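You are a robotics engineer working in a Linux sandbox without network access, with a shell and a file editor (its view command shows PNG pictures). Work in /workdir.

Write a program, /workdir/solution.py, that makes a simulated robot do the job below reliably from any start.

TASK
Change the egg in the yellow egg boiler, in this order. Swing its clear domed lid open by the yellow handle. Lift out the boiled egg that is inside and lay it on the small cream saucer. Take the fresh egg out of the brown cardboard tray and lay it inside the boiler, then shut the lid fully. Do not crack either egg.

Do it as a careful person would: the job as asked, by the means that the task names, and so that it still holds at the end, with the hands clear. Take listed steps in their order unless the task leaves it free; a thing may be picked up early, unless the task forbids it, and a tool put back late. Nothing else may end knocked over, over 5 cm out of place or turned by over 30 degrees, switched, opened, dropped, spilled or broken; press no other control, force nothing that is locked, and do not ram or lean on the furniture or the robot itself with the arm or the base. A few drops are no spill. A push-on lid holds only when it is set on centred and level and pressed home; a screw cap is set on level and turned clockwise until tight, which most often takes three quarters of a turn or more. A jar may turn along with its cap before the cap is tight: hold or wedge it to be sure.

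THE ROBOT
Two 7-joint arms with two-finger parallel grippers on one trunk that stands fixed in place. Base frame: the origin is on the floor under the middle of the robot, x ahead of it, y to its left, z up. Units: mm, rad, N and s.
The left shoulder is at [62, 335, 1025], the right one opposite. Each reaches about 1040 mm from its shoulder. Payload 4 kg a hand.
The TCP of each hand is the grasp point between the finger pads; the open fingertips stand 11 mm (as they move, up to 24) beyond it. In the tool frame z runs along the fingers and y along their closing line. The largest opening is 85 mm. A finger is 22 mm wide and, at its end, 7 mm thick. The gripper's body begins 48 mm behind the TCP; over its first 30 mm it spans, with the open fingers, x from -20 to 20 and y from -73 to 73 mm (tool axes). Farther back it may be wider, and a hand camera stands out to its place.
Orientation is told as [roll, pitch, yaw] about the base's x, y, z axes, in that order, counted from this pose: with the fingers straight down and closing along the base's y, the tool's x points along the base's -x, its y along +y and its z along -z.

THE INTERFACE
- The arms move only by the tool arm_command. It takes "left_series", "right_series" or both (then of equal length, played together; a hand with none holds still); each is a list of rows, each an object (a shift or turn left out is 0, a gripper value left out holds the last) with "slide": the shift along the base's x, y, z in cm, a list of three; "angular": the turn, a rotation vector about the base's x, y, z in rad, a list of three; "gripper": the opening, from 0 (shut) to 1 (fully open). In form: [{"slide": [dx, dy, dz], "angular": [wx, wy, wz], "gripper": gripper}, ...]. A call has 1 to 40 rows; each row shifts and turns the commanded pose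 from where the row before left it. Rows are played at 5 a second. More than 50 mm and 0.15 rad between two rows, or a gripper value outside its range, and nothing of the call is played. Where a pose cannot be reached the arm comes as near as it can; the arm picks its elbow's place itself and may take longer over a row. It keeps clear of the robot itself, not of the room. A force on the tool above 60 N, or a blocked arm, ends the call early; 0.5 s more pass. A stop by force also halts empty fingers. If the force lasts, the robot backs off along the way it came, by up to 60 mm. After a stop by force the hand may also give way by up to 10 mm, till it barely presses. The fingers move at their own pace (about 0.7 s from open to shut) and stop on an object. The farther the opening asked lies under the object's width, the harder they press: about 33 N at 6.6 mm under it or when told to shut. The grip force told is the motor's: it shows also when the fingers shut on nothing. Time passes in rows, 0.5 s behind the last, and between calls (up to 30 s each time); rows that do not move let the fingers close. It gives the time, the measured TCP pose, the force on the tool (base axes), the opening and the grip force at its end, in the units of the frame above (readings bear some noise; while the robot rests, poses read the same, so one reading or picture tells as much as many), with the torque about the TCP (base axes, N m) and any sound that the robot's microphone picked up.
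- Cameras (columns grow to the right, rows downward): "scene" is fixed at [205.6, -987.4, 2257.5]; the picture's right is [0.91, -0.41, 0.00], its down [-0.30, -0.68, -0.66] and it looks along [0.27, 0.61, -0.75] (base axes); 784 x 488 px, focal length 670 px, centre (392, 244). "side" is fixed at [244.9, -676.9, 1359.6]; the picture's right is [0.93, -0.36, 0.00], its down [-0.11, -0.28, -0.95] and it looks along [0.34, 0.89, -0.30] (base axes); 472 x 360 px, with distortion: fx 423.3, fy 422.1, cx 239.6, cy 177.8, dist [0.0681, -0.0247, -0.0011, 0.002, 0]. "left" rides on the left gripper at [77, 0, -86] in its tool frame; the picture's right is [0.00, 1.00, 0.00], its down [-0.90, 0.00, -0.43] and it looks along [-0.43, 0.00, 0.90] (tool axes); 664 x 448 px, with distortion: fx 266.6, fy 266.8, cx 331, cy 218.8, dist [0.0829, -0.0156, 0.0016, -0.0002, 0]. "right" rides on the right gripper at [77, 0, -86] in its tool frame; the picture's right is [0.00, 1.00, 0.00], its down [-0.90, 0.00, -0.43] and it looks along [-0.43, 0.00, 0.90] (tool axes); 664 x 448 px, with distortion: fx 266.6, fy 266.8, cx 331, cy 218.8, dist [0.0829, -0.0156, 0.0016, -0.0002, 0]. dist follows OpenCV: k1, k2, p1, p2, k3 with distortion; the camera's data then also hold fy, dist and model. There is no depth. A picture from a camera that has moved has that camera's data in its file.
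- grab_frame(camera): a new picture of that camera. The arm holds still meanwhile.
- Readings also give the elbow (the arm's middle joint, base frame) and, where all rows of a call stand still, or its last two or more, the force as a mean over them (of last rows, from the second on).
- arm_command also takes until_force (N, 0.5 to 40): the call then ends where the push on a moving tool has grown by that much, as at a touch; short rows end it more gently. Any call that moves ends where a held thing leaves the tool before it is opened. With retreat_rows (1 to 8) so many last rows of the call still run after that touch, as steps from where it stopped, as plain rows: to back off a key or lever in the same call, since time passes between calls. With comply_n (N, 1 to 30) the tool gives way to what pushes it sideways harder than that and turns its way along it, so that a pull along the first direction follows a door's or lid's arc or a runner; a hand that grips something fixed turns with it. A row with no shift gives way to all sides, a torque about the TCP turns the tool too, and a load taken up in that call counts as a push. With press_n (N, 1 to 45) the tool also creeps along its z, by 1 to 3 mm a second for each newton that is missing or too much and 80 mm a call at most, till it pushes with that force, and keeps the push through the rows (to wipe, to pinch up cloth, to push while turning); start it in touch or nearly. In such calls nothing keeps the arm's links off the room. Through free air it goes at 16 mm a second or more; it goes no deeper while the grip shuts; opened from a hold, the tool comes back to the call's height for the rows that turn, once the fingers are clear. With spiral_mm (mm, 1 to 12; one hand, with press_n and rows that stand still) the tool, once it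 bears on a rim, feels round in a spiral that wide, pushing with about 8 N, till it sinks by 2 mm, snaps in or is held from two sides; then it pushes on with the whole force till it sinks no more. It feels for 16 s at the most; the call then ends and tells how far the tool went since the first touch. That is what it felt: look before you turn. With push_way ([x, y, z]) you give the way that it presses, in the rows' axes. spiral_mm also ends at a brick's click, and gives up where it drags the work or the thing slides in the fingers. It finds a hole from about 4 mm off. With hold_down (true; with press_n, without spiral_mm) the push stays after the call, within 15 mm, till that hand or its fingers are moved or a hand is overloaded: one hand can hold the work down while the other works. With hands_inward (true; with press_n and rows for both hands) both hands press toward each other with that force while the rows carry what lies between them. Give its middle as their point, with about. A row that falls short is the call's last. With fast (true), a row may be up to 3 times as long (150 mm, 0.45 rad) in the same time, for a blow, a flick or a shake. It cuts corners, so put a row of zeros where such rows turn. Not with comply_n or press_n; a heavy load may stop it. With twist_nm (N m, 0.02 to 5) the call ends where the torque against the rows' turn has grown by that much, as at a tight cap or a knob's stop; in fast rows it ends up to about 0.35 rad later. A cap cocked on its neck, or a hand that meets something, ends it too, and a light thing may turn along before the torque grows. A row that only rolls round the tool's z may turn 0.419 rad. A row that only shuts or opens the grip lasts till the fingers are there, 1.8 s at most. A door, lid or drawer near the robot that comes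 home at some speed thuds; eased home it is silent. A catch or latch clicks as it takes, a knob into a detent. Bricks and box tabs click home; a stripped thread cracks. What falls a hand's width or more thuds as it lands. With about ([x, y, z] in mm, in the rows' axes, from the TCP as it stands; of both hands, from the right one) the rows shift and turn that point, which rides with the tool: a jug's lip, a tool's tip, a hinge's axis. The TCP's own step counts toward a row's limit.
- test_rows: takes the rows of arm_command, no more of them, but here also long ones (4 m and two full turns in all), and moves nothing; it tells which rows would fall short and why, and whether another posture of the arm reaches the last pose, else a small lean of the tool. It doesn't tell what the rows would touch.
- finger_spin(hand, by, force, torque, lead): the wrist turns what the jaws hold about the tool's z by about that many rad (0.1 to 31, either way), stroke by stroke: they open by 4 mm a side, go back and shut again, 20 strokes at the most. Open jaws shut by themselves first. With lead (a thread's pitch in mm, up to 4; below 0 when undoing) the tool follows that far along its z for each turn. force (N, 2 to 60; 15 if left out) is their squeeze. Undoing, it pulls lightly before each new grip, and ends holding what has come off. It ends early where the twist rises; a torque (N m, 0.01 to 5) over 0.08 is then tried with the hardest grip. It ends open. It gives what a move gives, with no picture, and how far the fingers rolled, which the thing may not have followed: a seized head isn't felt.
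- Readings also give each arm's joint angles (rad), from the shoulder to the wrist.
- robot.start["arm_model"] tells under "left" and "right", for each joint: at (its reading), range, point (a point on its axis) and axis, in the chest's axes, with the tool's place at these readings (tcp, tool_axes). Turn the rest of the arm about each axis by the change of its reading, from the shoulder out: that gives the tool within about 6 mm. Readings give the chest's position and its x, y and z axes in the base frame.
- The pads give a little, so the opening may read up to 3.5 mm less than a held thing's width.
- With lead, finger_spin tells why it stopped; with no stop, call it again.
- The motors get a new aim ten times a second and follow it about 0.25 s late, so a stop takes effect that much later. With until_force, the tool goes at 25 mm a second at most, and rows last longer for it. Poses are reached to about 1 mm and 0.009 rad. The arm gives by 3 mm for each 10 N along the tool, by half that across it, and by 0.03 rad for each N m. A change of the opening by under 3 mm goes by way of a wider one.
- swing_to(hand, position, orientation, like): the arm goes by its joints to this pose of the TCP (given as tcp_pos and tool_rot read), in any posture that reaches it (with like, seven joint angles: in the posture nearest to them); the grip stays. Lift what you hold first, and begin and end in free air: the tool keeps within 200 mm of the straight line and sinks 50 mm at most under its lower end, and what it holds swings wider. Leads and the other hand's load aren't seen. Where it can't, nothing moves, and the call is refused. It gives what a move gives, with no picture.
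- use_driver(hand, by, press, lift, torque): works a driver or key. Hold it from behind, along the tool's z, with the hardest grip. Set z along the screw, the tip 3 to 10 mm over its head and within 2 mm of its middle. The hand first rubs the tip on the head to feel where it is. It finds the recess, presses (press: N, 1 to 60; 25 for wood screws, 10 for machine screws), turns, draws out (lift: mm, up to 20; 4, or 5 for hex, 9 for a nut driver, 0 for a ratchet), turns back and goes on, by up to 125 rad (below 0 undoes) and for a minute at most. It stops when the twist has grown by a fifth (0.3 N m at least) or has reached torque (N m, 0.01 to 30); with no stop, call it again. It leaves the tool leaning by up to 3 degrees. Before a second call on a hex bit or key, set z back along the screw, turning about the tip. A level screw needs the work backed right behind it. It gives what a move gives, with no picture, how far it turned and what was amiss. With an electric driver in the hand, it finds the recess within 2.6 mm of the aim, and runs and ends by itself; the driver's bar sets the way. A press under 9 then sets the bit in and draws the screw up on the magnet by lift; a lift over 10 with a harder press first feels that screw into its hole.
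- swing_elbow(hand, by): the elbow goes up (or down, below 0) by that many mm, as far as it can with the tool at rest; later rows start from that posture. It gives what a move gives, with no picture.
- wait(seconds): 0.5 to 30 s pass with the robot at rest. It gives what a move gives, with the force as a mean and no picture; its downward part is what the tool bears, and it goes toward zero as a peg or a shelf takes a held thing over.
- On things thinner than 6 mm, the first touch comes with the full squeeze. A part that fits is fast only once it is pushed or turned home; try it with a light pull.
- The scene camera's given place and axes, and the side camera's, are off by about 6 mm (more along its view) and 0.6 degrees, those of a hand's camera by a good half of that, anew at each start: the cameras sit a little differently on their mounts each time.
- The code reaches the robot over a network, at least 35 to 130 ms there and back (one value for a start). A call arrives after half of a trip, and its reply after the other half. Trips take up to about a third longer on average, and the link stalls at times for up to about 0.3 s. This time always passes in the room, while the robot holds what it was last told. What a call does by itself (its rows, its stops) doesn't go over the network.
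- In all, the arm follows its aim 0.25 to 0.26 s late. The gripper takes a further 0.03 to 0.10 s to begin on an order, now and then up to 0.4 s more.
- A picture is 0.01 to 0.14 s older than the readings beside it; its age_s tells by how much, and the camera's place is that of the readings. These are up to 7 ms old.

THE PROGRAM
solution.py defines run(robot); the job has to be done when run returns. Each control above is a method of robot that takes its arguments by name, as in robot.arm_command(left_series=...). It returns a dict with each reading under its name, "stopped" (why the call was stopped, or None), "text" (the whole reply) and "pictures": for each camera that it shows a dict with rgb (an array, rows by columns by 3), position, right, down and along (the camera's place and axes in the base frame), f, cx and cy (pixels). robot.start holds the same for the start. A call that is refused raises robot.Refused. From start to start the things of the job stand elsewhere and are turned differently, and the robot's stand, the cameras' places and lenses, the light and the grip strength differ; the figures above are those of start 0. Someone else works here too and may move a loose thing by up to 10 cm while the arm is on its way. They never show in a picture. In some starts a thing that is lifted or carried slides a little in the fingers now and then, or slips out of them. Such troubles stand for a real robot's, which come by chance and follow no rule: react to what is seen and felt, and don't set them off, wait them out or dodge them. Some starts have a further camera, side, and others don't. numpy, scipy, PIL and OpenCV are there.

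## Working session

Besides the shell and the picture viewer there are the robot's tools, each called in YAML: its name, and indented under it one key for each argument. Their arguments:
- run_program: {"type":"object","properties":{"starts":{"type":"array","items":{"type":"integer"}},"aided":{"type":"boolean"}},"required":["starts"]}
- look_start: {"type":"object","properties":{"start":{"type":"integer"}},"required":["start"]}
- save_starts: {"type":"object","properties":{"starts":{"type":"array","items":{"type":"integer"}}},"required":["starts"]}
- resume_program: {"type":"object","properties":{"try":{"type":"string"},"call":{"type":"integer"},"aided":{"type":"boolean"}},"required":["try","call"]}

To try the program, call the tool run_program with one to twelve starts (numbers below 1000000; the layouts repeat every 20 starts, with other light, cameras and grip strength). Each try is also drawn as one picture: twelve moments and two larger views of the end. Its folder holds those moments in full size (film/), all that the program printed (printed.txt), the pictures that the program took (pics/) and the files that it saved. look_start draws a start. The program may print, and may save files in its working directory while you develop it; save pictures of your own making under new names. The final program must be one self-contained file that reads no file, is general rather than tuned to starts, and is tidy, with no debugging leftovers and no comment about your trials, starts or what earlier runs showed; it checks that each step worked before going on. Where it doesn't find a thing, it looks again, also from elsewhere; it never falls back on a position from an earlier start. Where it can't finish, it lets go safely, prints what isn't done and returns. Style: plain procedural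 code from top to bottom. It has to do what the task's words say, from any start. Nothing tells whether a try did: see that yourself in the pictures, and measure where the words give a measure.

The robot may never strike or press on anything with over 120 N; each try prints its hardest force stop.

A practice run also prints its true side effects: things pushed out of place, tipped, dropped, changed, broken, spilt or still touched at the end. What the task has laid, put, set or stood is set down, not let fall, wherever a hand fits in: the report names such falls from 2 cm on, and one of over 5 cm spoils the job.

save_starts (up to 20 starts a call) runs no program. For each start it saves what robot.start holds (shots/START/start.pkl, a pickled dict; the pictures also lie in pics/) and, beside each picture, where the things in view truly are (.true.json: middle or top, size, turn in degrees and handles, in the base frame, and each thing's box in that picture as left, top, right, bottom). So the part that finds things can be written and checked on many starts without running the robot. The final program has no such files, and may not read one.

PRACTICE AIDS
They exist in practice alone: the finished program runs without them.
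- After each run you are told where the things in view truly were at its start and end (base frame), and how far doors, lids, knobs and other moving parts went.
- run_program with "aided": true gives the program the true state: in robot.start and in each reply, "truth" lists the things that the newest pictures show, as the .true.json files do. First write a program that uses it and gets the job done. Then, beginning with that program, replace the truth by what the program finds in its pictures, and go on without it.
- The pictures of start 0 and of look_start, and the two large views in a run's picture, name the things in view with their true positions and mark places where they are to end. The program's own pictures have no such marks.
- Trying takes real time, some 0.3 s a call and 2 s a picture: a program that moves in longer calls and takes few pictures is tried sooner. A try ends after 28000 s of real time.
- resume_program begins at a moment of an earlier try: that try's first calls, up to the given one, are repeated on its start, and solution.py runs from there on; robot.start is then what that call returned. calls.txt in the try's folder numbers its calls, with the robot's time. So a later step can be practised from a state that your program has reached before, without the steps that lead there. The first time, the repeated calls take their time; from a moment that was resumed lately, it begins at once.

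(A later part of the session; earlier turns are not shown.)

```bash
cd /workdir && ls && cat src/a_base.py && cat mk.sh && cat src/d_dev.py
```

```text
ev.py
final_v1.py
geo.py
head.py
hv.py
hv2.py
hv3.py
hv4.py
kin.py
lg.py
lib.py
mk.sh
mont.py
opt1.py
opt2.py
opt3.py
opt4.py
opt5.py
ov.py
pics
pr.py
qs.py
runs
shots
sm.py
solution.py
src
src_bak
start0
t.py
tmp
"""Change the egg in the egg boiler.

The right hand swings the lid open by its handle, the left hand lays the boiled egg on
the saucer, the right hand lays the fresh egg on the boiler's rack and shuts the lid.
Everything is found with the hand cameras. Lengths are in mm, in the base frame.
"""
import cv2
import numpy as np
from scipy.ndimage import map_coordinates
from scipy.optimize import least_squares
from scipy.spatial.transform import Rotation

# The robot.
SHOULDER = {"left": np.array([62.0, 335.0, 1025.0]), "right": np.array([62.0, -335.0, 1025.0])}
WRIST_TO_TCP = 309.5
WRIST_REACH = 729.0
FULL_OPENING = 85.0
PARKED_JOINTS = {"left": [0.35, -0.25, 0.25, 1.5, 0.1, 1.7, -0.1],
                 "right": [0.85, -0.3, 0.55, 1.5, 0.25, 1.75, -0.3]}
# Edges of a fingertip as the hand camera sees them, from the middle of the pad's end: start, end, way out.
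FINGERTIP_EDGES = [
    ((9, 1, 0), (9, 6, 0), (1, 0, 1)),
    ((7, 0, 0), (-7, 0, 0), (0, -1, 0)),
    ((9, 7.3, -2), (9, 7.3, -9), (0, 1, 0)),
    ((-10, 0, -4), (-10, 0, -20), (0, -1, 0)),
]
UP = np.array([0.0, 0.0, 1.0])

# The shapes of the things. Heights count from the floor; HINGE and SWITCH are in the boiler's frame.
COUNTER_Z = 900.0
POT_INNER_RADIUS = 79.0
POT_RIM_Z = COUNTER_Z + 75
HINGE = np.array([94.0, 0.0, COUNTER_Z + 80])
SWITCH = np.array([-111.0, 0.0, COUNTER_Z + 16])
EGG_ON_RACK_Z = COUNTER_Z + 82
EGG_RADIUS = 21.5
EGG_HALF_LENGTH = 28.5
TRAY_HALF = np.array([80.0, 55.0])
TRAY_RIM_Z = COUNTER_Z + 30
EGG_LYING_Z = COUNTER_Z + 23.5
SAUCER_LINE_RADIUS = 63.3
SAUCER_LINE_Z = COUNTER_Z + 18
SAUCER_FLOOR_Z = COUNTER_Z + 5

ATTEMPTS = 5
EGG_GRIP_FORCE = 7.5

# The newest readings, where each thing was last seen, and what is learnt about the hand cameras.
readings = {}
seen = {}
counter_tint = {}
camera_offset = {"left": np.zeros(3), "right": np.zeros(3)}
offset_quality = {"left": 0.6, "right": 0.6}


class Unfinished(Exception):
    """The job cannot go on."""


# ---------------------------------------------------------------- geometry

def unit(v):
    return np.asarray(v, float) / np.linalg.norm(v)


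def turn(axis, degrees):
    return Rotation.from_euler(axis, degrees, degrees=True).as_matrix()


def heading(degrees):
    return turn("z", degrees)[:, 0]


def azimuth(v):
    return np.degrees(np.arctan2(v[1], v[0]))


def tool_axes(along, closing):
    """The tool's axes for fingers that point one way and close along another."""
    z = unit(along)
    y = unit(closing - z * (closing @ z))
    return np.column_stack([np.cross(y, z), y, z])


def leaning(pitch, yaw=0.0, roll=0.0):
    """Fingers leaning from straight down toward the heading yaw; at roll 0 the camera is on top."""
    return turn("z", yaw) @ turn("y", -pitch) @ np.diag([1.0, -1.0, -1.0]) @ turn("z", roll)


def tip_beyond_tcp(opening):
    """How far the fingertips stand beyond the TCP; they travel on an arc."""
    return np.sqrt(57.5 ** 2 - (opening / 2 - 5.7) ** 2) - 33


def apart(a, b):
    """The level distance between two places."""
    return np.linalg.norm(np.asarray(a)[..., :2] - np.asarray(b)[..., :2], axis=-1)


def backed(pose, distance):
    return pose[0] - distance * pose[1][:, 2], pose[1]


def shifted(pose, by):
    return pose[0] + by, pose[1]


# ---------------------------------------------------------------- moving

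def tool_pose(hand):
    axes = Rotation.from_euler("xyz", readings[hand + "_tool_rot"]).as_matrix()
    return np.array(readings[hand + "_tcp_pos"], float), axes @ np.diag([-1.0, 1.0, -1.0])


def move(robot, hand, poses, step=40.0, opening=None, touch=None):
    """Go through the poses in straight lines and come to rest. Tells whether the last one was reached."""
    place, axes = tool_pose(hand)
    rows = []
    for next_place, next_axes in poses:
        slide = next_place - place
        twist = Rotation.from_matrix(next_axes @ axes.T).as_rotvec()
        count = int(max(np.linalg.norm(slide) / step, np.linalg.norm(twist) / 0.14)) + 1
        row = {"slide": (slide / count / 10).tolist(), "angular": (twist / count).tolist()}
        if opening is not None:
            row["gripper"] = float(opening / FULL_OPENING)
        rows += [row] * count
        place, axes = next_place, next_axes
    rows += [{"slide": [0.0, 0.0, 0.0]}] * 2
    options = {} if touch is None else {"until_force": touch}
    for first in range(0, len(rows), 40):
        readings.update(robot.arm_command(**{hand + "_series": rows[first:first + 40]}, **options))
        if readings["stopped"]:
            return False
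    return np.linalg.norm(tool_pose(hand)[0] - place) < 10


def holds_egg(hand):
    return readings[hand + "_gripper_force"] > 1.2 and 34 < readings[hand + "_width"] < 62


def travel(robot, hand, poses, step=40.0, opening=None):
    """A move through free air. It has to arrive, unless it ends because an egg leaves the fingers."""
    held = holds_egg(hand)
    if not move(robot, hand, poses, step, opening) and holds_egg(hand) == held:
        raise Unfinished(f"the {hand} arm fell short of a pose ({readings['stopped']})")


def set_opening(robot, hand, opening):
    rows = [{"gripper": float(opening / FULL_OPENING)}] * 3
    readings.update(robot.arm_command(**{hand + "_series": rows}))


def park(robot, hand):
    """Take the hand out of the way, and bring the arm back to a posture far from its joints' limits."""
    side = 1 if hand == "left" else -1
    travel(robot, hand, [(np.array([320.0, side * 340.0, 1230.0]), leaning(10))], opening=FULL_OPENING)
    if np.abs(np.subtract(readings[hand + "_joint angles"], PARKED_JOINTS[hand])).max() > 0.4:
        try:
            readings.update(robot.swing_to(hand=hand, position=readings[hand + "_tcp_pos"],
                                           orientation=readings[hand + "_tool_rot"], like=PARKED_JOINTS[hand]))
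        except robot.Refused as refusal:
            print(f"The {hand} arm keeps its posture: {refusal}")


def turn_camera_up(robot, hand):
    """Roll the hand from camera-below to camera-on-top, the way that the last joint has room for."""
    place, axes = tool_pose(hand)
    model = robot.start["arm_model"][hand]
    way = -np.sign(readings[hand + "_joint angles"][6] * np.dot(model["axis"][6], model["tool_axes"][2]))
    travel(robot, hand, [(place, axes @ turn("z", way * 70)), (place, axes @ turn("z", way * 140))])
cat src/a_base.py src/b_see.py src/c_steps.py src/d_dev.py $1 > solution.py; python -c "import ast;ast.parse(open('solution.py').read())"


import pickle, builtins, sys
np.set_printoptions(precision=1, suppress=True, linewidth=200)
LOG = []
def log(*a):
    with open("log.txt", "a") as f: builtins.print(*a, file=f)
def tr(p, name): return [x for x in p["truth"] if x["name"] == name and "centre" in x]
def _stack():
    f = sys._getframe(2); n = []
    while f and f.f_code.co_name != "run": n.append(f.f_code.co_name); f = f.f_back
    return [x for x in n if x not in ("search", "look", "travel", "move", "carry", "grab_frame")]
class Tap:
    def __init__(s, r): s.r = r
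    def grab_frame(s, camera):
        r = s.r.grab_frame(camera=camera); hand = camera
        p = dict(r["pictures"][hand]); p["truth"] = r.get("truth", []); p["tag"] = (_stack() + [""])[0]; p["hand"] = hand
        p["tool"] = tool_pose(hand); p["opening"] = readings[hand + "_width"]
        p["png"] = cv2.imencode(".png", p.pop("rgb"))[1]; LOG.append(p)
        with open("log.pk2", "ab") as f: pickle.dump(p, f)
        log("  LOOK", len(LOG) - 1, p["tag"], [(x["now"], x["pivot"][0] - 94, x["pivot"][1]) for x in tr(p, "egg boiler lid")], [x["centre"] for x in tr(p, "egg")],
            [x["centre"][:2] for x in tr(p, "saucer")], [x["centre"][:2] for x in tr(p, "egg tray")])
        return r
_move, _set, _look = move, set_opening, look
def look(robot, hand): return _look(Tap(robot), hand)
def _snd(r): return [l for l in r["text"].split("\n") if "sound" in l.lower() or "hear" in l.lower()] or ""
def move(robot, hand, poses, step=40.0, opening=None, touch=None):
    ok = _move(robot, hand, poses, step, opening, touch); r = readings
    log(hand[0], (_stack() + [""])[0], "t%.0f" % r["clock"], np.round(tool_pose(hand)[0]), "err", tool_pose(hand)[0] - poses[-1][0], "F", r[hand + "_force"], "w", r[hand + "_width"], r[hand + "_gripper_force"],
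        "q<" + " ".join("%.1f" % x for x in r[hand + "_joint angles"]), "elb", np.round(r[hand + "_elbow"]), ">", (r["stopped"] or "")[:150], _snd(r))
    return ok
def set_opening(robot, hand, opening):
    _set(robot, hand, opening); r = readings
    log(hand[0], "open %.1f" % opening, "F", r[hand + "_force"], "w", r[hand + "_width"], r[hand + "_gripper_force"], (r["stopped"] or "")[:110], _snd(r))
def _wrap(name):
    f = globals()[name]
    def g(p, *a, **k):
        p.pop("q", None); v = f(p, *a, **k)
        log("   ", name, " ".join(str(np.round(x * (10 if kk == "axis" else 1), 1)) for kk, x in v.items() if kk != "k") if isinstance(v, dict) else v, np.round(p.get("q", ()), 2).tolist())
        return v
    globals()[name] = g
for _n in ("find_pot", "fit_boiler", "find_saucer", "find_tray", "find_egg"): _wrap(_n)

_park = park
def park(robot, hand):
    _park(robot, hand); r = readings
    log(hand[0], "parked", "t%.0f" % r["clock"], np.round(tool_pose(hand)[0]), "q<" + " ".join("%.1f" % x for x in r[hand + "_joint angles"]), "elb", np.round(r[hand + "_elbow"]), ">", (r["stopped"] or "")[:150], _snd(r))
```

```bash
cd /workdir && cat src/c_steps.py
```

```text
# ---------------------------------------------------------------- looking about

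def search(robot, hand, poses, finder, name):
    """Look from one pose after another until the thing is found. Gives the picture that shows it."""
    for pose in poses:
        if np.linalg.norm(pose[0] - tool_pose(hand)[0]) > 5:
            travel(robot, hand, [pose])
        picture = look(robot, hand)
        found = finder(picture)
        if found is not None:
            seen[name] = found
            return picture
    raise Unfinished(f"the {name} was not found")


def counter_views(hand):
    """Poses from which a hand sees its half of the counter's front."""
    side = 1 if hand == "left" else -1
    views = [(400, 160, 1130, 25), (420, 60, 1170, 35), (340, 240, 1200, 20), (360, 20, 1230, 15)]
    return [(np.array([x, side * y, z], float), leaning(pitch)) for x, y, z, pitch in views]


def wide_views():
    """Poses from which a hand sees the back of the counter."""
    views = [(460, -30, 1200, 0), (420, -30, 1260, 25), (420, -120, 1260, -20)]
    return [(np.array([x, y, z], float), leaning(40, yaw)) for x, y, z, yaw in views]


def over_boiler(boiler, aside=0.0):
    return boiler_points(boiler, [-116, aside, 1165]), leaning(55, boiler["yaw"])


def view_boiler(robot, hand):
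    poses = [over_boiler(seen["boiler"], aside) for aside in (0, -50, 50)]
    return search(robot, hand, poses + wide_views(), find_boiler, "boiler")


def find_stray_egg(robot, hand, not_at):
    """An egg that lies loose on the counter, other than the one near not_at."""
    for pose in counter_views(hand):
        travel(robot, hand, [pose])
        egg = find_egg(look(robot, hand), boiler_points(seen["boiler"], [-130, 0, 0]), EGG_LYING_Z, 300, not_at)
        if egg is not None:
            return egg
    raise Unfinished("the egg was not found")


# ---------------------------------------------------------------- the lid

def handle_moved(before, now):
    return np.linalg.norm(np.subtract(*(lid_points(b, b["angle"], [115, 0, 91]) for b in (before, now))))


def handle_from_front(boiler, angle, pitch):
    """The pose that holds the handle's two legs between the pads."""
    axes = leaning(pitch, boiler["yaw"])
    return lid_points(boiler, angle, [115, 0, 81]) - axes[:, 2] * (tip_beyond_tcp(61) - 14), axes


def handle_from_side(boiler, angle, back=0.0):
    """The pose that has the handle's right corner between the fingers, as far round as the arm reaches.

    With back, the hand stands off by so much, on a line that stays clear of the dome.
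    """
    corner = lid_points(boiler, angle, [115, -23, 87])
    normal = lid_points(boiler, angle, [115, -23, 88]) - corner
    for yaw in np.arange(74, 30, -0.25):
        along = leaning(68 + angle / 11, boiler["yaw"] + yaw)[:, 2]
        axes = tool_axes(along, np.cross(along, normal))
        place = corner - axes @ [-4 - angle / 30, 0, tip_beyond_tcp(18) - 15]
        if np.linalg.norm(place - WRIST_TO_TCP * along - SHOULDER["right"]) < WRIST_REACH:
            break
    return place - back * unit(along - normal * max(along @ normal, 0)), axes


def swing_from_front(robot, to):
    """Grip the handle across its legs and raise the lid a little way."""
    travel(robot, "right", [backed(handle_from_front(seen["boiler"], seen["boiler"]["angle"], 62), 70)])
    boiler = find_boiler(look(robot, "right"))
    if boiler is None or handle_moved(seen["boiler"], boiler) > 15:
        return
    start = boiler["angle"]
    pose = handle_from_front(boiler, start, 62)
    if move(robot, "right", [backed(pose, 45), pose], step=15, touch=4):
        set_opening(robot, "right", 54)
        if readings["right_gripper_force"] > 3:
            arc = [handle_from_front(boiler, angle, 62 - (angle - start)) for angle in np.linspace(start, to, 11)[1:]]
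            move(robot, "right", arc, step=8)
        set_opening(robot, "right", 75)
    travel(robot, "right", [backed(tool_pose("right"), 60)], step=15)
    set_opening(robot, "right", FULL_OPENING)


def swing_from_side(robot, to):
    """Take the handle loosely, so that it can turn in the fingers, and lead the lid round, slowly near shut."""
    beside = boiler_points(seen["boiler"], [-50, -110, 1210]), leaning(50, seen["boiler"]["yaw"] + 20)
    clear = handle_from_side(seen["boiler"], seen["boiler"]["angle"], 60)
    travel(robot, "right", [beside, shifted(clear, [-30, 0, 50]), clear], opening=28)
    boiler = find_handle(look(robot, "right"), seen["boiler"])
    if boiler is not None and handle_moved(seen["boiler"], boiler) < 25:
        angle = boiler["angle"]
        entered = move(robot, "right", [handle_from_side(boiler, angle, back) for back in (35, 0)], step=12, touch=4)
        if entered and handle_showing(look(robot, "right"), boiler) > 0.35:
            set_opening(robot, "right", 18)
            brisk = np.linspace(angle, max(to, 5), int(abs(to - angle) / 2.5) + 2)[1:]
            angles = np.append(brisk, np.arange(4.8, to, -0.2))
            move(robot, "right", [handle_from_side(boiler, a) for a in angles], step=8)
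            angle = min(angles, key=lambda a: np.linalg.norm(handle_from_side(boiler, a)[0] - tool_pose("right")[0]))
            set_opening(robot, "right", 22)
        clear = handle_from_side(boiler, angle, 60)
        travel(robot, "right", [clear], step=15)
    travel(robot, "right", [shifted(clear, [-30, 0, 50]), beside], opening=FULL_OPENING)


def press_lid(robot):
    """Press lightly on the handle's top. Tells whether it stands as low as that of a shut lid."""
    axes = leaning(35, seen["boiler"]["yaw"])
    top = lid_points(seen["boiler"], 0, [115, 0, 96]) - axes @ [-7, 0, tip_beyond_tcp(0)], axes
    travel(robot, "right", [shifted(top, [0, 0, 35])], opening=0)
    if move(robot, "right", [shifted(top, [0, 0, 6])], step=3, touch=5):
        move(robot, "right", [shifted(top, [0, 0, -8])], step=0.5, touch=5)
    gap = tool_pose("right")[0][2] - top[0][2]
    travel(robot, "right", [shifted(top, [0, 0, 40])], step=15)
    set_opening(robot, "right", FULL_OPENING)
    return abs(gap) < 3


def open_lid(robot):
    """From the front the hand can only begin the lid's swing; it ends it from the side."""
    search(robot, "right", wide_views(), find_pot, "pot")
    seen["boiler"] = {"centre": seen["pot"], "yaw": 0.0}
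    for _ in range(ATTEMPTS + 2):
        view_boiler(robot, "right")
        angle = seen["boiler"]["angle"]
        if angle > 80:
            park(robot, "right")
            return
        if angle < 40:
            swing_from_front(robot, min(angle + 25, 47))
        else:
            swing_from_side(robot, 89)
    raise Unfinished("the lid did not open")


def shut_lid(robot):
    """Go on until the lid is both felt and seen to be shut."""
    home = False
    for _ in range(ATTEMPTS + 2):
        if seen["boiler"]["angle"] > 6:
            swing_from_side(robot, -2.5)
        else:
            home = press_lid(robot)
        view_boiler(robot, "right")
        if home and seen["boiler"]["angle"] < 2:
            park(robot, "right")
            return
    raise Unfinished("the lid did not shut")


# ---------------------------------------------------------------- the eggs

def around_egg(centre, axes, depth):
    """The pose whose fingertips, once on the egg, reach so far past its middle."""
    return centre - axes[:, 2] * (tip_beyond_tcp(2 * EGG_RADIUS) - depth), axes


def egg_width(egg, closing):
    return 2 * np.sqrt(EGG_RADIUS ** 2 + (EGG_HALF_LENGTH ** 2 - EGG_RADIUS ** 2) * (egg["axis"] @ closing) ** 2)


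def grip_egg(robot, hand, pose, width):
    """Feel the way to the pose and shut by small steps until the egg is held. If that fails, back off."""
    travel(robot, hand, [backed(pose, 40)], step=15)
    if move(robot, hand, [pose], step=6, touch=3):
        opening = width + 3
        while opening > 33:
            set_opening(robot, hand, opening)
            force = readings[hand + "_gripper_force"]
            if force > EGG_GRIP_FORCE:
                return True
            opening -= 3.1 if force < 1 else 1.4
        set_opening(robot, hand, width + 15)
    travel(robot, hand, [backed(tool_pose(hand), 45)], step=15)
    return False


def carry(robot, hand, poses, step=30.0):
    """Move with an egg. Tells whether it is still between the fingers."""
    if holds_egg(hand):
        travel(robot, hand, poses, step)
    return holds_egg(hand)


def release(robot, hand):
    width = readings[hand + "_width"]
    set_opening(robot, hand, width + 6)
    set_opening(robot, hand, width + 15)


def lay_down(robot, hand, pose):
    """Lower the egg until it is felt to rest, let go and rise."""
    if carry(robot, hand, [shifted(pose, [0, 0, 20])], step=12):
        move(robot, hand, [shifted(pose, [0, 0, -8])], step=2, touch=2)
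        release(robot, hand)
    travel(robot, hand, [shifted(tool_pose(hand), [0, 0, 45])], step=12)


def pick_from_rack(robot, egg):
    """Lift the egg out of the pot with the left hand, which leans so as to keep clear of the open lid."""
    boiler = seen["boiler"]
    toward_hinge = (egg["centre"][:2] - boiler["centre"]) @ heading(boiler["yaw"])[:2]
    axes = leaning(np.clip(25 + 0.65 * toward_hinge, 20, 57), boiler["yaw"])
    width = egg_width(egg, axes[:, 1])
    travel(robot, "left", [backed(around_egg(egg["centre"], axes, 9), 60)], opening=width + 19)
    egg = find_egg(look(robot, "left"), egg["centre"], EGG_ON_RACK_Z, 12)
    if egg is None:
        return False
    pose = around_egg(egg["centre"] + [0, 0, 1], axes, 9)
    tips = egg["centre"] + np.outer([-1, 1], axes[:, 1]) * (width / 2 + 16) + 9 * axes[:, 2] - 10 * axes[:, 0]
    if apart(tips, boiler["centre"]).max() > POT_INNER_RADIUS - 3:
        pose = shifted(pose, [0, 0, max(POT_RIM_Z + 1 - tips[0, 2], 0)])
    return (grip_egg(robot, "left", pose, width)
            and carry(robot, "left", [shifted(pose, [-10, 0, 35])], step=8)
            and carry(robot, "left", [(boiler_points(boiler, [-110, 0, 1030]), leaning(35, 0, 30))]))


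def wall_side(egg, across, tray):
    """The side of an egg in the tray on which the wall leaves no room for a finger, or None."""
    def beyond_wall(points):
        offsets = (points[..., :2] - tray["centre"]) @ turn("z", tray["yaw"])[:2, :2]
        return np.max(np.abs(offsets) - TRAY_HALF)

    if tray is None or beyond_wall(egg["centre"]) > 0:
        return None
    pad = np.outer([-12, 12], np.cross(across, UP))
    side = max((across, -across), key=lambda way: beyond_wall(egg["centre"] + 38 * way + pad))
    return side if beyond_wall(egg["centre"] + 38 * side + pad) > -5 else None


def draw_from_wall(robot, hand, egg, wall, across, tray):
    """Pinch the egg from above the tray's wall and move it to the middle of the tray."""
    pose = around_egg(egg["centre"] - 2 * wall, tool_axes(np.tan(np.radians(22)) * wall - UP, across), 0)
    if grip_egg(robot, hand, pose, 2 * EGG_RADIUS):
        inward = np.append(0.9 * (tray["centre"] - egg["centre"][:2]), 0)
        carry(robot, hand, [shifted(pose, 3 * UP), shifted(pose, inward + 3 * UP), shifted(pose, inward)], step=8)
        set_opening(robot, hand, 56)
        travel(robot, hand, [backed(tool_pose(hand), 35)], step=15)
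        egg["centre"] = egg["centre"] + inward


def pick_from_above(robot, hand, egg):
    """Lift an egg that lies in the tray or on the counter: across its middle, or else by its ends."""
    by_ends = False
    for _ in range(ATTEMPTS):
        across = unit(egg["axis"] * [1, 1, 0] if by_ends else np.cross(egg["axis"], UP))
        across *= 1 if (across[0] > 0) == (hand == "right") else -1
        width = egg_width(egg, across)
        travel(robot, hand, [backed(around_egg(egg["centre"], tool_axes(-UP, across), 9), 65)], opening=width + 17)
        picture = look(robot, hand)
        before, egg = egg, find_egg(picture, egg["centre"], EGG_LYING_Z, 60)
        if egg is None:
            return False
        if apart(egg["centre"], before["centre"]) > 20 or abs(egg["axis"] @ before["axis"]) < 0.95:
            continue
        tray = find_tray(picture)
        wall = None if by_ends else wall_side(egg, across, tray)
        if wall is not None:
            draw_from_wall(robot, hand, egg, wall, across, tray)
            continue
        pose = around_egg(egg["centre"], tool_axes(-UP, across), 10)
        if grip_egg(robot, hand, pose, width):
            return carry(robot, hand, [shifted(pose, [0, 0, 35])], step=8)
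        by_ends = not by_ends
    return False


def lay_on_saucer(robot):
    """Bring the egg low over the saucer with the hand rolled over, which lays a standing egg on its side."""
    place, _ = tool_pose("left")
    yaw = azimuth(seen["saucer"] - SHOULDER["left"][:2]) + 35
    axes = leaning(34, yaw, 180)
    way = [(np.append((place[:2] + seen["saucer"]) / 2 - [20, 0], 1010), leaning(25, yaw / 2, 120))]
    for _ in range(ATTEMPTS):
        aim = seen["saucer"]
        pose = around_egg(np.append(aim, SAUCER_FLOOR_Z + 23) + 10 * heading(yaw), axes, 9)
        above = shifted(pose, [0, 0, 38])
        if not carry(robot, "left", way + [above]):
            return
        wider = [(above[0] + by, leaning(5, yaw, 180)) for by in ([-20, 0, 50], [-60, 0, 130], [-80, -70, 160])]
        search(robot, "left", [above] + wider, find_saucer, "saucer")
        if apart(seen["saucer"], aim) < 10:
            lay_down(robot, "left", pose)
            return
        way = []
    raise Unfinished("the saucer did not stay in its place")


def lay_on_rack(robot):
    """Bring the egg over the pot in two stages, looking at each, and lay it between the rack's middle bars."""
    boiler = seen["boiler"]
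    axes = leaning(17, boiler["yaw"], -90)
    place, held_axes = tool_pose("right")
    way = [(np.append(place[:2], 1020), held_axes)] if apart(place, boiler["centre"]) < 200 else []
    for _ in range(ATTEMPTS):
        before = around_egg(boiler_points(boiler, [-135, -20, EGG_ON_RACK_Z + 35]), axes, 10)
        if not carry(robot, "right", way + [before]):
            return
        wider = [shifted(before, by) for by in ([-30, 0, 70], [-30, 70, 140])]
        search(robot, "right", [before] + wider, find_pot, "pot")
        way = []
        aim, boiler["centre"] = boiler["centre"], seen["pot"]
        if apart(seen["pot"], aim) > 30:
            continue
        if not carry(robot, "right", [around_egg(boiler_points(boiler, [-15, 0, EGG_ON_RACK_Z + 35]), axes, 10)]):
            return
        pot = find_pot(look(robot, "right"))
        if pot is not None and apart(pot, boiler["centre"]) < 12:
            lay_down(robot, "right", around_egg(np.append(pot, EGG_ON_RACK_Z), axes, 10))
            return
    raise Unfinished("the boiler did not stay in its place")


def withdraw(robot, hand):
    """Rise from the work, come back to where the hand can turn freely, and park it."""
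    place, axes = tool_pose(hand)
    clear = np.array([min(place[0], seen["boiler"]["centre"][0] - 130), place[1], max(place[2], 1120)])
    way = [(np.append(place[:2], max(place[2], 1020)), axes)]
    travel(robot, hand, way + [(clear, leaning(15, 0, 90 if hand == "left" else -90))])
    park(robot, hand)


def egg_in_pot(picture):
    return find_egg(picture, seen["boiler"]["centre"], EGG_ON_RACK_Z, 70)


def move_boiled_egg(robot):
    """Go on until the egg is seen on the saucer. If it has slipped, it is picked up where it lies."""
    search(robot, "left", counter_views("left"), find_saucer, "saucer")
    for _ in range(ATTEMPTS):
        egg = egg_in_pot(view_boiler(robot, "left"))
        if egg is not None:
            held = pick_from_rack(robot, egg)
        else:
            search(robot, "left", counter_views("left")[::-1], find_tray, "tray")
            held = pick_from_above(robot, "left", find_stray_egg(robot, "left", seen["tray"]["centre"]))
        if held:
            lay_on_saucer(robot)
        withdraw(robot, "left")
        picture = search(robot, "left", counter_views("left"), find_saucer, "saucer")
        if find_egg(picture, seen["saucer"], EGG_LYING_Z, 45) is not None:
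            park(robot, "left")
            return
    raise Unfinished("the boiled egg did not get onto the saucer")


def move_fresh_egg(robot):
    """Go on until the egg is seen in the boiler. If it has slipped, it is picked up where it lies."""
    for _ in range(ATTEMPTS):
        picture = search(robot, "right", counter_views("right"), find_tray, "tray")
        egg = find_egg(picture, seen["tray"]["centre"], EGG_LYING_Z, 80)
        if egg is None:
            egg = find_stray_egg(robot, "right", seen["saucer"])
        if pick_from_above(robot, "right", egg):
            lay_on_rack(robot)
        withdraw(robot, "right")
        if egg_in_pot(view_boiler(robot, "right")) is not None:
            return
    raise Unfinished("the fresh egg did not get into the boiler")


# ---------------------------------------------------------------- the job

def let_go(robot):
    """Set down an egg that is still held, free the fingers and lift the hands away."""
    for hand in ("left", "right"):
        try:
            place, axes = tool_pose(hand)
            if holds_egg(hand):
                move(robot, hand, [around_egg(np.append(place[:2], EGG_LYING_Z - 8), axes, 9)], step=2, touch=2)
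            if readings[hand + "_width"] < FULL_OPENING - 15:
                release(robot, hand)
                move(robot, hand, [backed(tool_pose(hand), 50)], step=10, touch=8)
        except robot.Refused as refusal:
            print(f"The {hand} hand could not be moved away: {refusal}")


def run(robot):
    readings.update(robot.start)
    to_do = ["open the lid", "lay the boiled egg on the saucer", "lay the fresh egg in the boiler", "shut the lid"]
    try:
        turn_camera_up(robot, "left")
        park(robot, "left")
        turn_camera_up(robot, "right")
        for step in (open_lid, move_boiled_egg, move_fresh_egg, shut_lid):
            step(robot)
            to_do.pop(0)
        print("The egg is changed and the lid is shut.")
    except (Unfinished, robot.Refused) as problem:
        let_go(robot)
        print(f"Stopped: {problem}. Not done: {'; '.join(to_do)}.")
```

```bash
cd /workdir && cat src/b_see.py
```

```text
# ---------------------------------------------------------------- pictures

def project(picture, points):
    """Pixel places of points; far outside the picture for those that the camera cannot see."""
    q = (np.asarray(points, float) - picture["position"]) @ picture["axes"].T
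    depth = np.maximum(q[..., 2], 1e-3)
    x, y = np.clip(q[..., 0] / depth, -1.9, 1.9), np.clip(q[..., 1] / depth, -1.3, 1.3)
    k1, k2, p1, p2, k3 = picture["dist"]
    r2 = x * x + y * y
    radial = 1 + r2 * (k1 + r2 * (k2 + r2 * k3))
    column = x * radial + 2 * p1 * x * y + p2 * (r2 + 2 * x * x)
    row = y * radial + 2 * p2 * x * y + p1 * (r2 + 2 * y * y)
    pixels = np.stack([column * picture["f"] + picture["cx"], row * picture["fy"] + picture["cy"]], -1)
    return np.where((q[..., 2:] > 10) & (r2[..., None] < 3.4), pixels, -1000.0)


def sample(image, pixels):
    """The image's values at these places, NaN outside it."""
    return map_coordinates(image, [pixels[..., 1], pixels[..., 0]], order=1, cval=np.nan)


def describe(shot, hand):
    """A picture with its camera's corrected place and with maps of the colours that matter."""
    logs = np.log(cv2.GaussianBlur(shot["rgb"].astype(np.float32), (0, 0), 0.7) + 8)
    light = logs[..., 1]
    red, blue = logs[..., 0] - light, logs[..., 2] - light
    if hand not in counter_tint:
        lit = light > np.log(70)
        counter_tint[hand] = np.median(red[lit]), np.median(blue[lit])
    red, blue = red - counter_tint[hand][0], blue - counter_tint[hand][1]
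    shade = light - np.percentile(light, 80)
    shell = np.min([red - 0.05, 1.6 * (red + blue), 0.7 - red, 0.6 * (shade + 1.5)], axis=0)
    axes = np.array([shot["right"], shot["down"], shot["along"]], float)
    return {
        "position": np.array(shot["position"]) + camera_offset[hand] @ axes, "axes": axes,
        "f": shot["f"], "fy": shot.get("fy", shot["f"]), "cx": shot["cx"], "cy": shot["cy"],
        "dist": shot.get("dist", np.zeros(5)), "light": light, "blue": blue,
        "yellow": np.clip(0.1 - blue - np.abs(red), 0, 1) / 0.4,
        "cream": ((np.maximum(np.abs(red), np.abs(blue)) < 0.2) & (light > np.log(65))).astype(np.float32),
        "scarlet": np.clip((red + np.minimum(blue, 0) - 0.3) / 0.3, 0, 1),
        "brown": np.clip(np.minimum(np.minimum(red, -blue), blue + 3 * red) / 0.17, 0, 1),
        "shell": np.clip(shell / 0.17, 0, 1),
    }


def from_above(picture, image, centre, height, reach, cell):
    """The image laid onto a level plane, with the x and y of each cell."""
    steps = np.arange(-reach, reach + cell, cell)
    grid = np.stack(np.meshgrid(centre[0] + steps, centre[1] + steps, [height], indexing="ij"), -1)[:, :, 0]
    return sample(image, project(picture, grid)).astype(np.float32), grid[..., :2]


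def band(inner, outer, cell):
    """A filter that takes the mean over a ring."""
    steps = np.arange(-45, 46) * cell
    radius = np.hypot(*np.meshgrid(steps, steps))
    ring = np.clip((np.minimum(radius - inner, outer - radius)) / cell + 0.5, 0, 1)
    return (ring / ring.sum()).astype(np.float32)


def filtered(image, kernel):
    return cv2.filter2D(np.nan_to_num(image), -1, kernel, borderType=cv2.BORDER_CONSTANT)


def peak(score, grid):
    best = np.unravel_index(np.argmax(score), score.shape)
    return grid[best], float(score[best])


def circle(radius, height, count=60):
    angles = np.linspace(0, 2 * np.pi, count, endpoint=False)
    return np.column_stack([radius * np.cos(angles), radius * np.sin(angles), np.full(count, height)])


def fit_outline(picture, image, outline, guess, slack, reaches, contrast=0.25):
    """Move a model until its outline lies on the edges where the image's value falls.

    outline(values) gives points on the outline and, for each, a point just outside it. slack tells
    how far each value may be from its guess. Gives the values, and for each point whether it found an edge.
    """
    guess = np.array(guess, float)
    values = guess
    for reach in reaches:
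        on, outside = (project(picture, points) for points in outline(values))
        normals = (outside - on) / np.maximum(np.linalg.norm(outside - on, axis=1, keepdims=True), 1e-6)
        steps = np.arange(-reach - 2, reach + 2.1, 0.25)
        profiles = sample(image, on[:, None] + steps[:, None] * normals[:, None])
        falls = np.nan_to_num(profiles[:, :-16] + profiles[:, 4:-12] - profiles[:, 12:-4] - profiles[:, 16:]) / 2
        best = np.argmax(falls * (1 - 0.4 * (steps[8:-8] / reach) ** 2), axis=1)
        clear = falls[np.arange(len(on)), best] > contrast
        edges = on + steps[8:-8][best, None] * normals

        def misses(trial):
            return np.sum((project(picture, outline(trial)[0]) - edges) * normals, axis=1)

        values = least_squares(lambda trial: np.append(misses(trial)[clear], (trial - guess) / slack),
                               values, loss="soft_l1", f_scale=0.7, x_scale=slack, max_nfev=12).x
    return values, clear & (np.abs(misses(values)) < 0.6 * reach)


def fingertip_offset(picture, hand_pose, opening):
    """How far the camera sits from its given place, from where the open fingertips appear."""
    place, axes = hand_pose
    along = np.linspace(0, 1, 8)[:, None]
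    on, outside = [], []
    for start, end, out in FINGERTIP_EDGES:
        points = np.array(start) + along * np.subtract(end, start) + [0, opening / 2, tip_beyond_tcp(opening)]
        for side in ([1, 1, 1], [1, -1, 1]):
            on.append(points * side)
            outside.append((points + out) * side)
    on, outside = (np.vstack(points) @ axes.T + place for points in (on, outside))

    def outline(offset):
        return on - offset @ picture["axes"], outside - offset @ picture["axes"]

    dark = np.clip(np.log(np.median(np.exp(picture["light"]))) - picture["light"], 0, 0.6) / 0.6
    trials = np.mgrid[-12:12.1:1.0, -12:12.1:1.0, -16:16.1:2.0].reshape(3, -1).T
    moved = (trials @ picture["axes"])[:, None]
    inner, outer = (sample(dark, project(picture, points[::3] - moved)) for points in (2 * on - outside, outside))
    guess = trials[np.argmax(np.nan_to_num(inner - outer).sum(axis=1))]
    offset, matched = fit_outline(picture, -np.exp(picture["light"]) / 100, outline, guess, np.full(3, 10.0), (4, 3))
    return offset, matched.mean()


def look(robot, hand):
    """A new picture. Open fingers in it serve to correct the camera's place."""
    shot = robot.grab_frame(camera=hand)["pictures"][hand]
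    opening = readings[hand + "_width"]
    if opening > FULL_OPENING - 2 and offset_quality[hand] < 0.9:
        change, quality = fingertip_offset(describe(shot, hand), tool_pose(hand), opening)
        if quality > offset_quality[hand]:
            camera_offset[hand], offset_quality[hand] = camera_offset[hand] + change, quality
    return describe(shot, hand)


# ---------------------------------------------------------------- finding the things

def boiler_points(boiler, points):
    """From the boiler's frame (origin under the pot's middle, x toward the hinge) to the base frame."""
    return np.asarray(points, float) @ turn("z", boiler["yaw"]).T + np.append(boiler["centre"], 0)


def lid_points(boiler, angle, points):
    """From the lid's frame (forward from the hinge, left, up) to the base frame."""
    return boiler_points(boiler, (np.asarray(points, float) * [-1, 1, 1]) @ turn("y", angle).T + HINGE)


def handle_line():
    """The middle line of the handle, a loop of round bar, in the lid's frame."""
    bend = np.radians([15, 45, 75])
    half = [(25, h) for h in range(66, 83, 4)] + list(zip(17 + 8 * np.cos(bend), 83 + 8 * np.sin(bend)))
    half += [(y, 91) for y in range(14, 0, -4)]
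    return np.array([(115, -y, h) for y, h in half] + [(115, y, h) for y, h in half[::-1]], float)


def tube_outline(line, radius, eye):
    sideways = np.cross(np.gradient(line, axis=0), line - eye)
    sideways /= np.linalg.norm(sideways, axis=1, keepdims=True)
    line, sideways = np.vstack([line, line]), np.vstack([sideways, -sideways])
    return line + radius * sideways, line + (radius + 1) * sideways


def find_pot(picture):
    """The middle of the boiler's yellow rim, or None."""
    yellow, grid = from_above(picture, picture["yellow"], picture["position"], POT_RIM_Z, 520, 2.0)
    ring = band(79, 85, 2.0) - 0.6 * band(68, 76, 2.0) - 0.4 * band(88, 91, 2.0)
    centre, score = peak(filtered(np.minimum(yellow, 0.6) / 0.6, ring), grid)

    def outline(at):
        return [circle(radius, POT_RIM_Z) + np.append(at, 0) for radius in (POT_INNER_RADIUS, POT_INNER_RADIUS - 1)]

    centre, matched = fit_outline(picture, picture["yellow"], outline, centre, np.full(2, 10.0), (5, 3))
    return centre if score > 0.3 and matched.mean() > 0.4 else None


def fit_boiler(picture, boiler, slack):
    """The boiler's place, turn and lid angle, refined on its rim and handle; None if the handle is not there."""
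    def as_boiler(values):
        return {"centre": values[:2], "yaw": values[2], "angle": values[3]}

    def outline(values):
        trial = as_boiler(values)
        on, outside = tube_outline(lid_points(trial, values[3], handle_line()), 5.2, picture["position"])
        return (np.vstack([on, boiler_points(trial, circle(POT_INNER_RADIUS, POT_RIM_Z))]),
                np.vstack([outside, boiler_points(trial, circle(POT_INNER_RADIUS - 1, POT_RIM_Z))]))

    guess = [*boiler["centre"], boiler["yaw"], boiler["angle"]]
    values, matched = fit_outline(picture, picture["yellow"], outline, guess, np.array(slack), (6, 4, 3))
    on_handle = matched[:2 * len(handle_line())]
    return as_boiler(values) if on_handle.mean() > 0.4 else None


def handle_showing(picture, boiler):
    """The share of the handle that is yellow in the picture where the model has it."""
    pixels = project(picture, lid_points(boiler, boiler["angle"], handle_line()))
    return np.mean(sample(picture["yellow"], pixels) > 0.6)


def find_handle(picture, boiler):
    """The lid's angle refined from close by, where little but the handle shows; gives the boiler or None."""
    angles = boiler["angle"] + np.arange(-12, 12.1, 0.5)
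    showing = np.array([handle_showing(picture, dict(boiler, angle=angle)) for angle in angles])
    guess = dict(boiler, angle=np.mean(angles[showing >= 0.8 * showing.max()]))
    return fit_boiler(picture, guess, [0.1, 0.05, 0.05, 3.0])


def find_boiler(picture):
    """The boiler's place, turn and lid angle, or None."""
    centre = find_pot(picture)
    if centre is None:
        return None
    yellow = cv2.GaussianBlur(picture["yellow"], (0, 0), 1.5)
    scarlet = cv2.GaussianBlur(picture["scarlet"], (0, 0), 2.0)
    lid_angles = np.arange(0, 101, 1.5)
    upright = {"centre": np.zeros(2), "yaw": 0.0}
    beside = np.array([[0, 0, 0], [11, 0, 0], [-11, 0, 0], [0, 0, 12]])
    handles = np.array([lid_points(upright, angle, handle_line() + beside[:, None]) for angle in lid_angles])
    best_score, best = -1.0, None
    for yaw in np.arange(-70, 70.1, 1.0):
        trial = {"centre": centre, "yaw": yaw}
        on_handle = np.nan_to_num(sample(yellow, project(picture, boiler_points(trial, handles)))).mean(axis=2)
        scores = on_handle[:, 0] - 0.5 * on_handle[:, 1:].mean(axis=1)
        scores += 0.4 * np.nan_to_num(sample(scarlet, project(picture, boiler_points(trial, [SWITCH]))))
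        if scores.max() > best_score:
            best_score, best = scores.max(), dict(trial, angle=lid_angles[np.argmax(scores)])
    return fit_boiler(picture, best, [1.5, 1.5, 1.0, 3.0])


def find_saucer(picture):
    """The middle of the saucer, by the thin gold line that runs round its cream edge, or None."""
    cell = 1.5
    blue, grid = from_above(picture, picture["blue"], picture["position"], SAUCER_LINE_Z, 450, cell)
    cream, _ = from_above(picture, picture["cream"], picture["position"], SAUCER_LINE_Z, 450, cell)
    line = cv2.morphologyEx(np.nan_to_num(blue), cv2.MORPH_BLACKHAT, np.ones((5, 5), np.uint8))
    line = np.clip(line / 0.05, 0, 1) * filtered(cream, band(-5, 9, cell))
    on_line = band(SAUCER_LINE_RADIUS - 1.5, SAUCER_LINE_RADIUS + 1.5, cell)
    inside_line = band(SAUCER_LINE_RADIUS - 10, SAUCER_LINE_RADIUS - 5, cell)
    centre, score = peak(filtered(line, on_line - inside_line), grid)
    return centre if score > 0.35 else None


def find_tray(picture):
    """The middle and turn of the brown tray, or None."""
    cell = 2.0
    brown, grid = from_above(picture, picture["brown"], picture["position"], TRAY_RIM_Z, 400, cell)
    steps = np.arange(-55, 56) * cell
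    offsets = np.stack(np.meshgrid(steps, steps, indexing="ij"), -1)
    best_score, best = -1.0, None
    for yaw in np.arange(0, 180, 6.0):
        beyond = np.max(np.abs(offsets @ turn("z", yaw)[:2, :2]) - TRAY_HALF, axis=-1)
        inside, around = beyond < 0, (beyond > 0) & (beyond < 14)
        shape = (inside / inside.sum() - around / around.sum()).astype(np.float32)
        centre, score = peak(filtered(brown, shape), grid)
        if score > best_score:
            best_score, best = score, {"centre": centre, "yaw": yaw}
    return best if best_score > 0.45 else None


def egg_outline(centre, axis, taper, eye):
    """The outline of an egg, a tapered ellipsoid, as seen from the eye."""
    stretch = EGG_RADIUS * np.eye(3) + (EGG_HALF_LENGTH - EGG_RADIUS) * np.outer(axis, axis)
    view = np.linalg.solve(stretch, eye - centre)
    far = max(view @ view, 1.01)
    ring = view / far + circle(np.sqrt(1 - 1 / far), 0, 48) @ tool_axes(view, np.array([0.7, 0.7, -0.2])).T
    lengthwise = (ring @ axis)[:, None]
    ring = (ring - taper * lengthwise * (ring - lengthwise * axis)) @ stretch
    return centre + ring, centre + 1.05 * ring


def find_egg(picture, near, height, reach, not_at=None):
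    """The middle and long axis of an egg at this height, within reach of near and away from not_at, or None."""
    cell = 1.5
    shell, grid = from_above(picture, picture["shell"], near, height, reach + 45, cell)
    score = filtered(shell, band(-5, 20, cell) - 0.7 * band(33, 42, cell))
    score[apart(grid, near) > reach] = 0
    if not_at is not None:
        score[apart(grid, not_at) < 80] = 0
    centre, score = peak(score, grid)
    if score < 0.4:
        return None

    def outline(values):
        return egg_outline(values[:3], leaning(values[4], values[3])[:, 2], values[5], picture["position"])

    shell = cv2.GaussianBlur(picture["shell"], (0, 0), 1.2)
    size = picture["f"] * EGG_RADIUS / np.linalg.norm(np.append(centre, height) - picture["position"])
    reaches = np.maximum(np.array([0.35, 0.2, 0.12]) * size, 3)
    slack = np.array([9, 9, 0.3, 40, 1.5, 0.05])
    attitudes = [(0, 20)] * (height == EGG_ON_RACK_Z) + [(yaw, 90) for yaw in (0, 45, 90, 135)]
    fits = [fit_outline(picture, shell, outline, [*centre, height, *attitude, 0], slack, reaches, 0.15)
            for attitude in attitudes]
    values, matched = max(fits, key=lambda fit: fit[1].mean() + 0.08 * (fit[0][4] < 55))
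    return {"centre": values[:3], "axis": leaning(values[4], values[3])[:, 2]} if matched.mean() > 0.45 else None
```

```bash
cd /workdir && ls runs/026_start2413 runs/026_start2413/film; sed -n 85,110p runs/026_start2413/calls.txt | cut -c1-400; cat runs/026_start2413/printed.txt; grep -n "swing_from_side" runs/023_start33/log.txt | cut -c1-260
```

```text
runs/026_start2413:
calls.txt
film
film.png
pics
printed.txt
solution.py

runs/026_start2413/film:
00_0s.png
01_14s.png
02_33s.png
03_48s.png
04_61s.png
05_76s.png
06_88s.png
07_108s.png
08_123s.png
09_138s.png
10_164s.png
11_182s.png
85 154.2 s arm_command
86 157.7 s arm_command
87 159.0 s arm_command
88 160.4 s arm_command
89 162.2 s arm_command
90 164.1 s arm_command
91 167.5 s arm_command
92 170.4 s arm_command
93 170.5 s grab_frame
94 176.3 s arm_command
95 177.7 s arm_command
96 179.2 s arm_command
97 182.2 s arm_command
Stopped: the right arm fell short of a pose (None). Not done: shut the lid.
27:r swing_from_side t38 [ 725. -146. 1148.] err [-2.4  0.6 -0.2] F [0.2, -0.1, 0.3] w 28.1 0.0 q<-0.3 0.8 -0.4 1.1 -1.0 1.2 1.0 elb [ 344. -439. 1318.] >  
28:  LOOK 4 swing_from_side [(47.0, 662.0, -59.0)] [[717.0, -58.0, 984.0], [389.0, -143.0, 924.0]] [] []
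30:r swing_from_side t42 [ 741.  -90. 1129.] err [-0.8  1.1 -0.7] F [-0.8, 0.0, 0.4] w 28.1 0.0 q<-0.3 0.8 -0.4 1.1 -1.0 1.1 1.0 elb [ 358. -411. 1310.] >  
31:  LOOK 5 swing_from_side [(47.0, 662.0, -59.0)] [[717.0, -58.0, 984.0], [389.0, -143.0, 924.0]] [] []
33:r swing_from_side t48 [ 848.  -95. 1098.] err [ 1.7 -1.6 -1.3] F [-0.8, -0.4, -0.1] w 18.5 0.1 q<-0.1 1.2 -0.3 0.3 -1.0 1.3 0.0 elb [ 454. -380. 1167.] >  
35:r swing_from_side t51 [ 848. -151. 1114.] err [ 1.1 -0.4 -0.1] F [0.1, 0.4, 0.4] w 21.9 0.1 q<-0.2 1.3 -0.3 0.1 -1.0 1.5 -0.1 elb [ 456. -406. 1140.] >  
36:r swing_from_side t54 [ 614. -171. 1210.] err [-0.6 -0.3 -0.5] F [0.6, -0.6, 0.4] w 85.3 0.0 q<0.2 0.1 -0.1 1.6 -0.2 0.6 0.2 elb [  88. -331. 1444.] >  
220:r swing_from_side t287 [ 853. -150. 1111.] err [1.3 1.2 1.2] F [0.1, 0.5, 0.8] w 28.5 0.1 q<-0.2 1.4 -0.5 0.0 -0.9 1.5 -0.2 elb [ 466. -402. 1118.] >  
221:  LOOK 32 swing_from_side [(89.3, 662.0, -59.0)] [[445.0, 218.0, 924.0], [662.0, -60.0, 981.0]] [[425.0, 212.0]] []
223:r swing_from_side t290 [ 846.  -95. 1099.] err [ 0.4 -1.9 -0.4] F [0.1, -1.2, -0.5] w 28.5 0.1 q<-0.1 1.2 -0.3 0.3 -1.0 1.3 0.0 elb [ 454. -385. 1162.] >  
224:  LOOK 33 swing_from_side [(89.3, 662.0, -59.0)] [[445.0, 218.0, 924.0], [662.0, -60.0, 981.0]] [] []
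226:r swing_from_side t308 [ 638.  -90. 1068.] err [ 1.2  0.7 -1. ] F [0.5, -0.1, 0.5] w 18.5 0.1 q<-0.5 0.7 -0.7 1.6 -1.0 0.9 2.0 elb [ 303. -462. 1343.] >  
228:r swing_from_side t311 [ 621. -144. 1092.] err [-0.5  0.4  0. ] F [-0.1, 0.1, -0.4] w 22.6 0.1 q<-0.6 0.7 -0.7 1.5 -0.9 1.0 2.0 elb [ 272. -481. 1358.] >  
229:r swing_from_side t315 [ 615. -171. 1210.] err [ 1.2 -0.3 -0.2] F [-0.2, 1.1, 0.2] w 85.2 0.1 q<-0.0 0.1 -0.3 1.6 -0.1 0.6 0.2 elb [  91. -337. 1444.] >  
```

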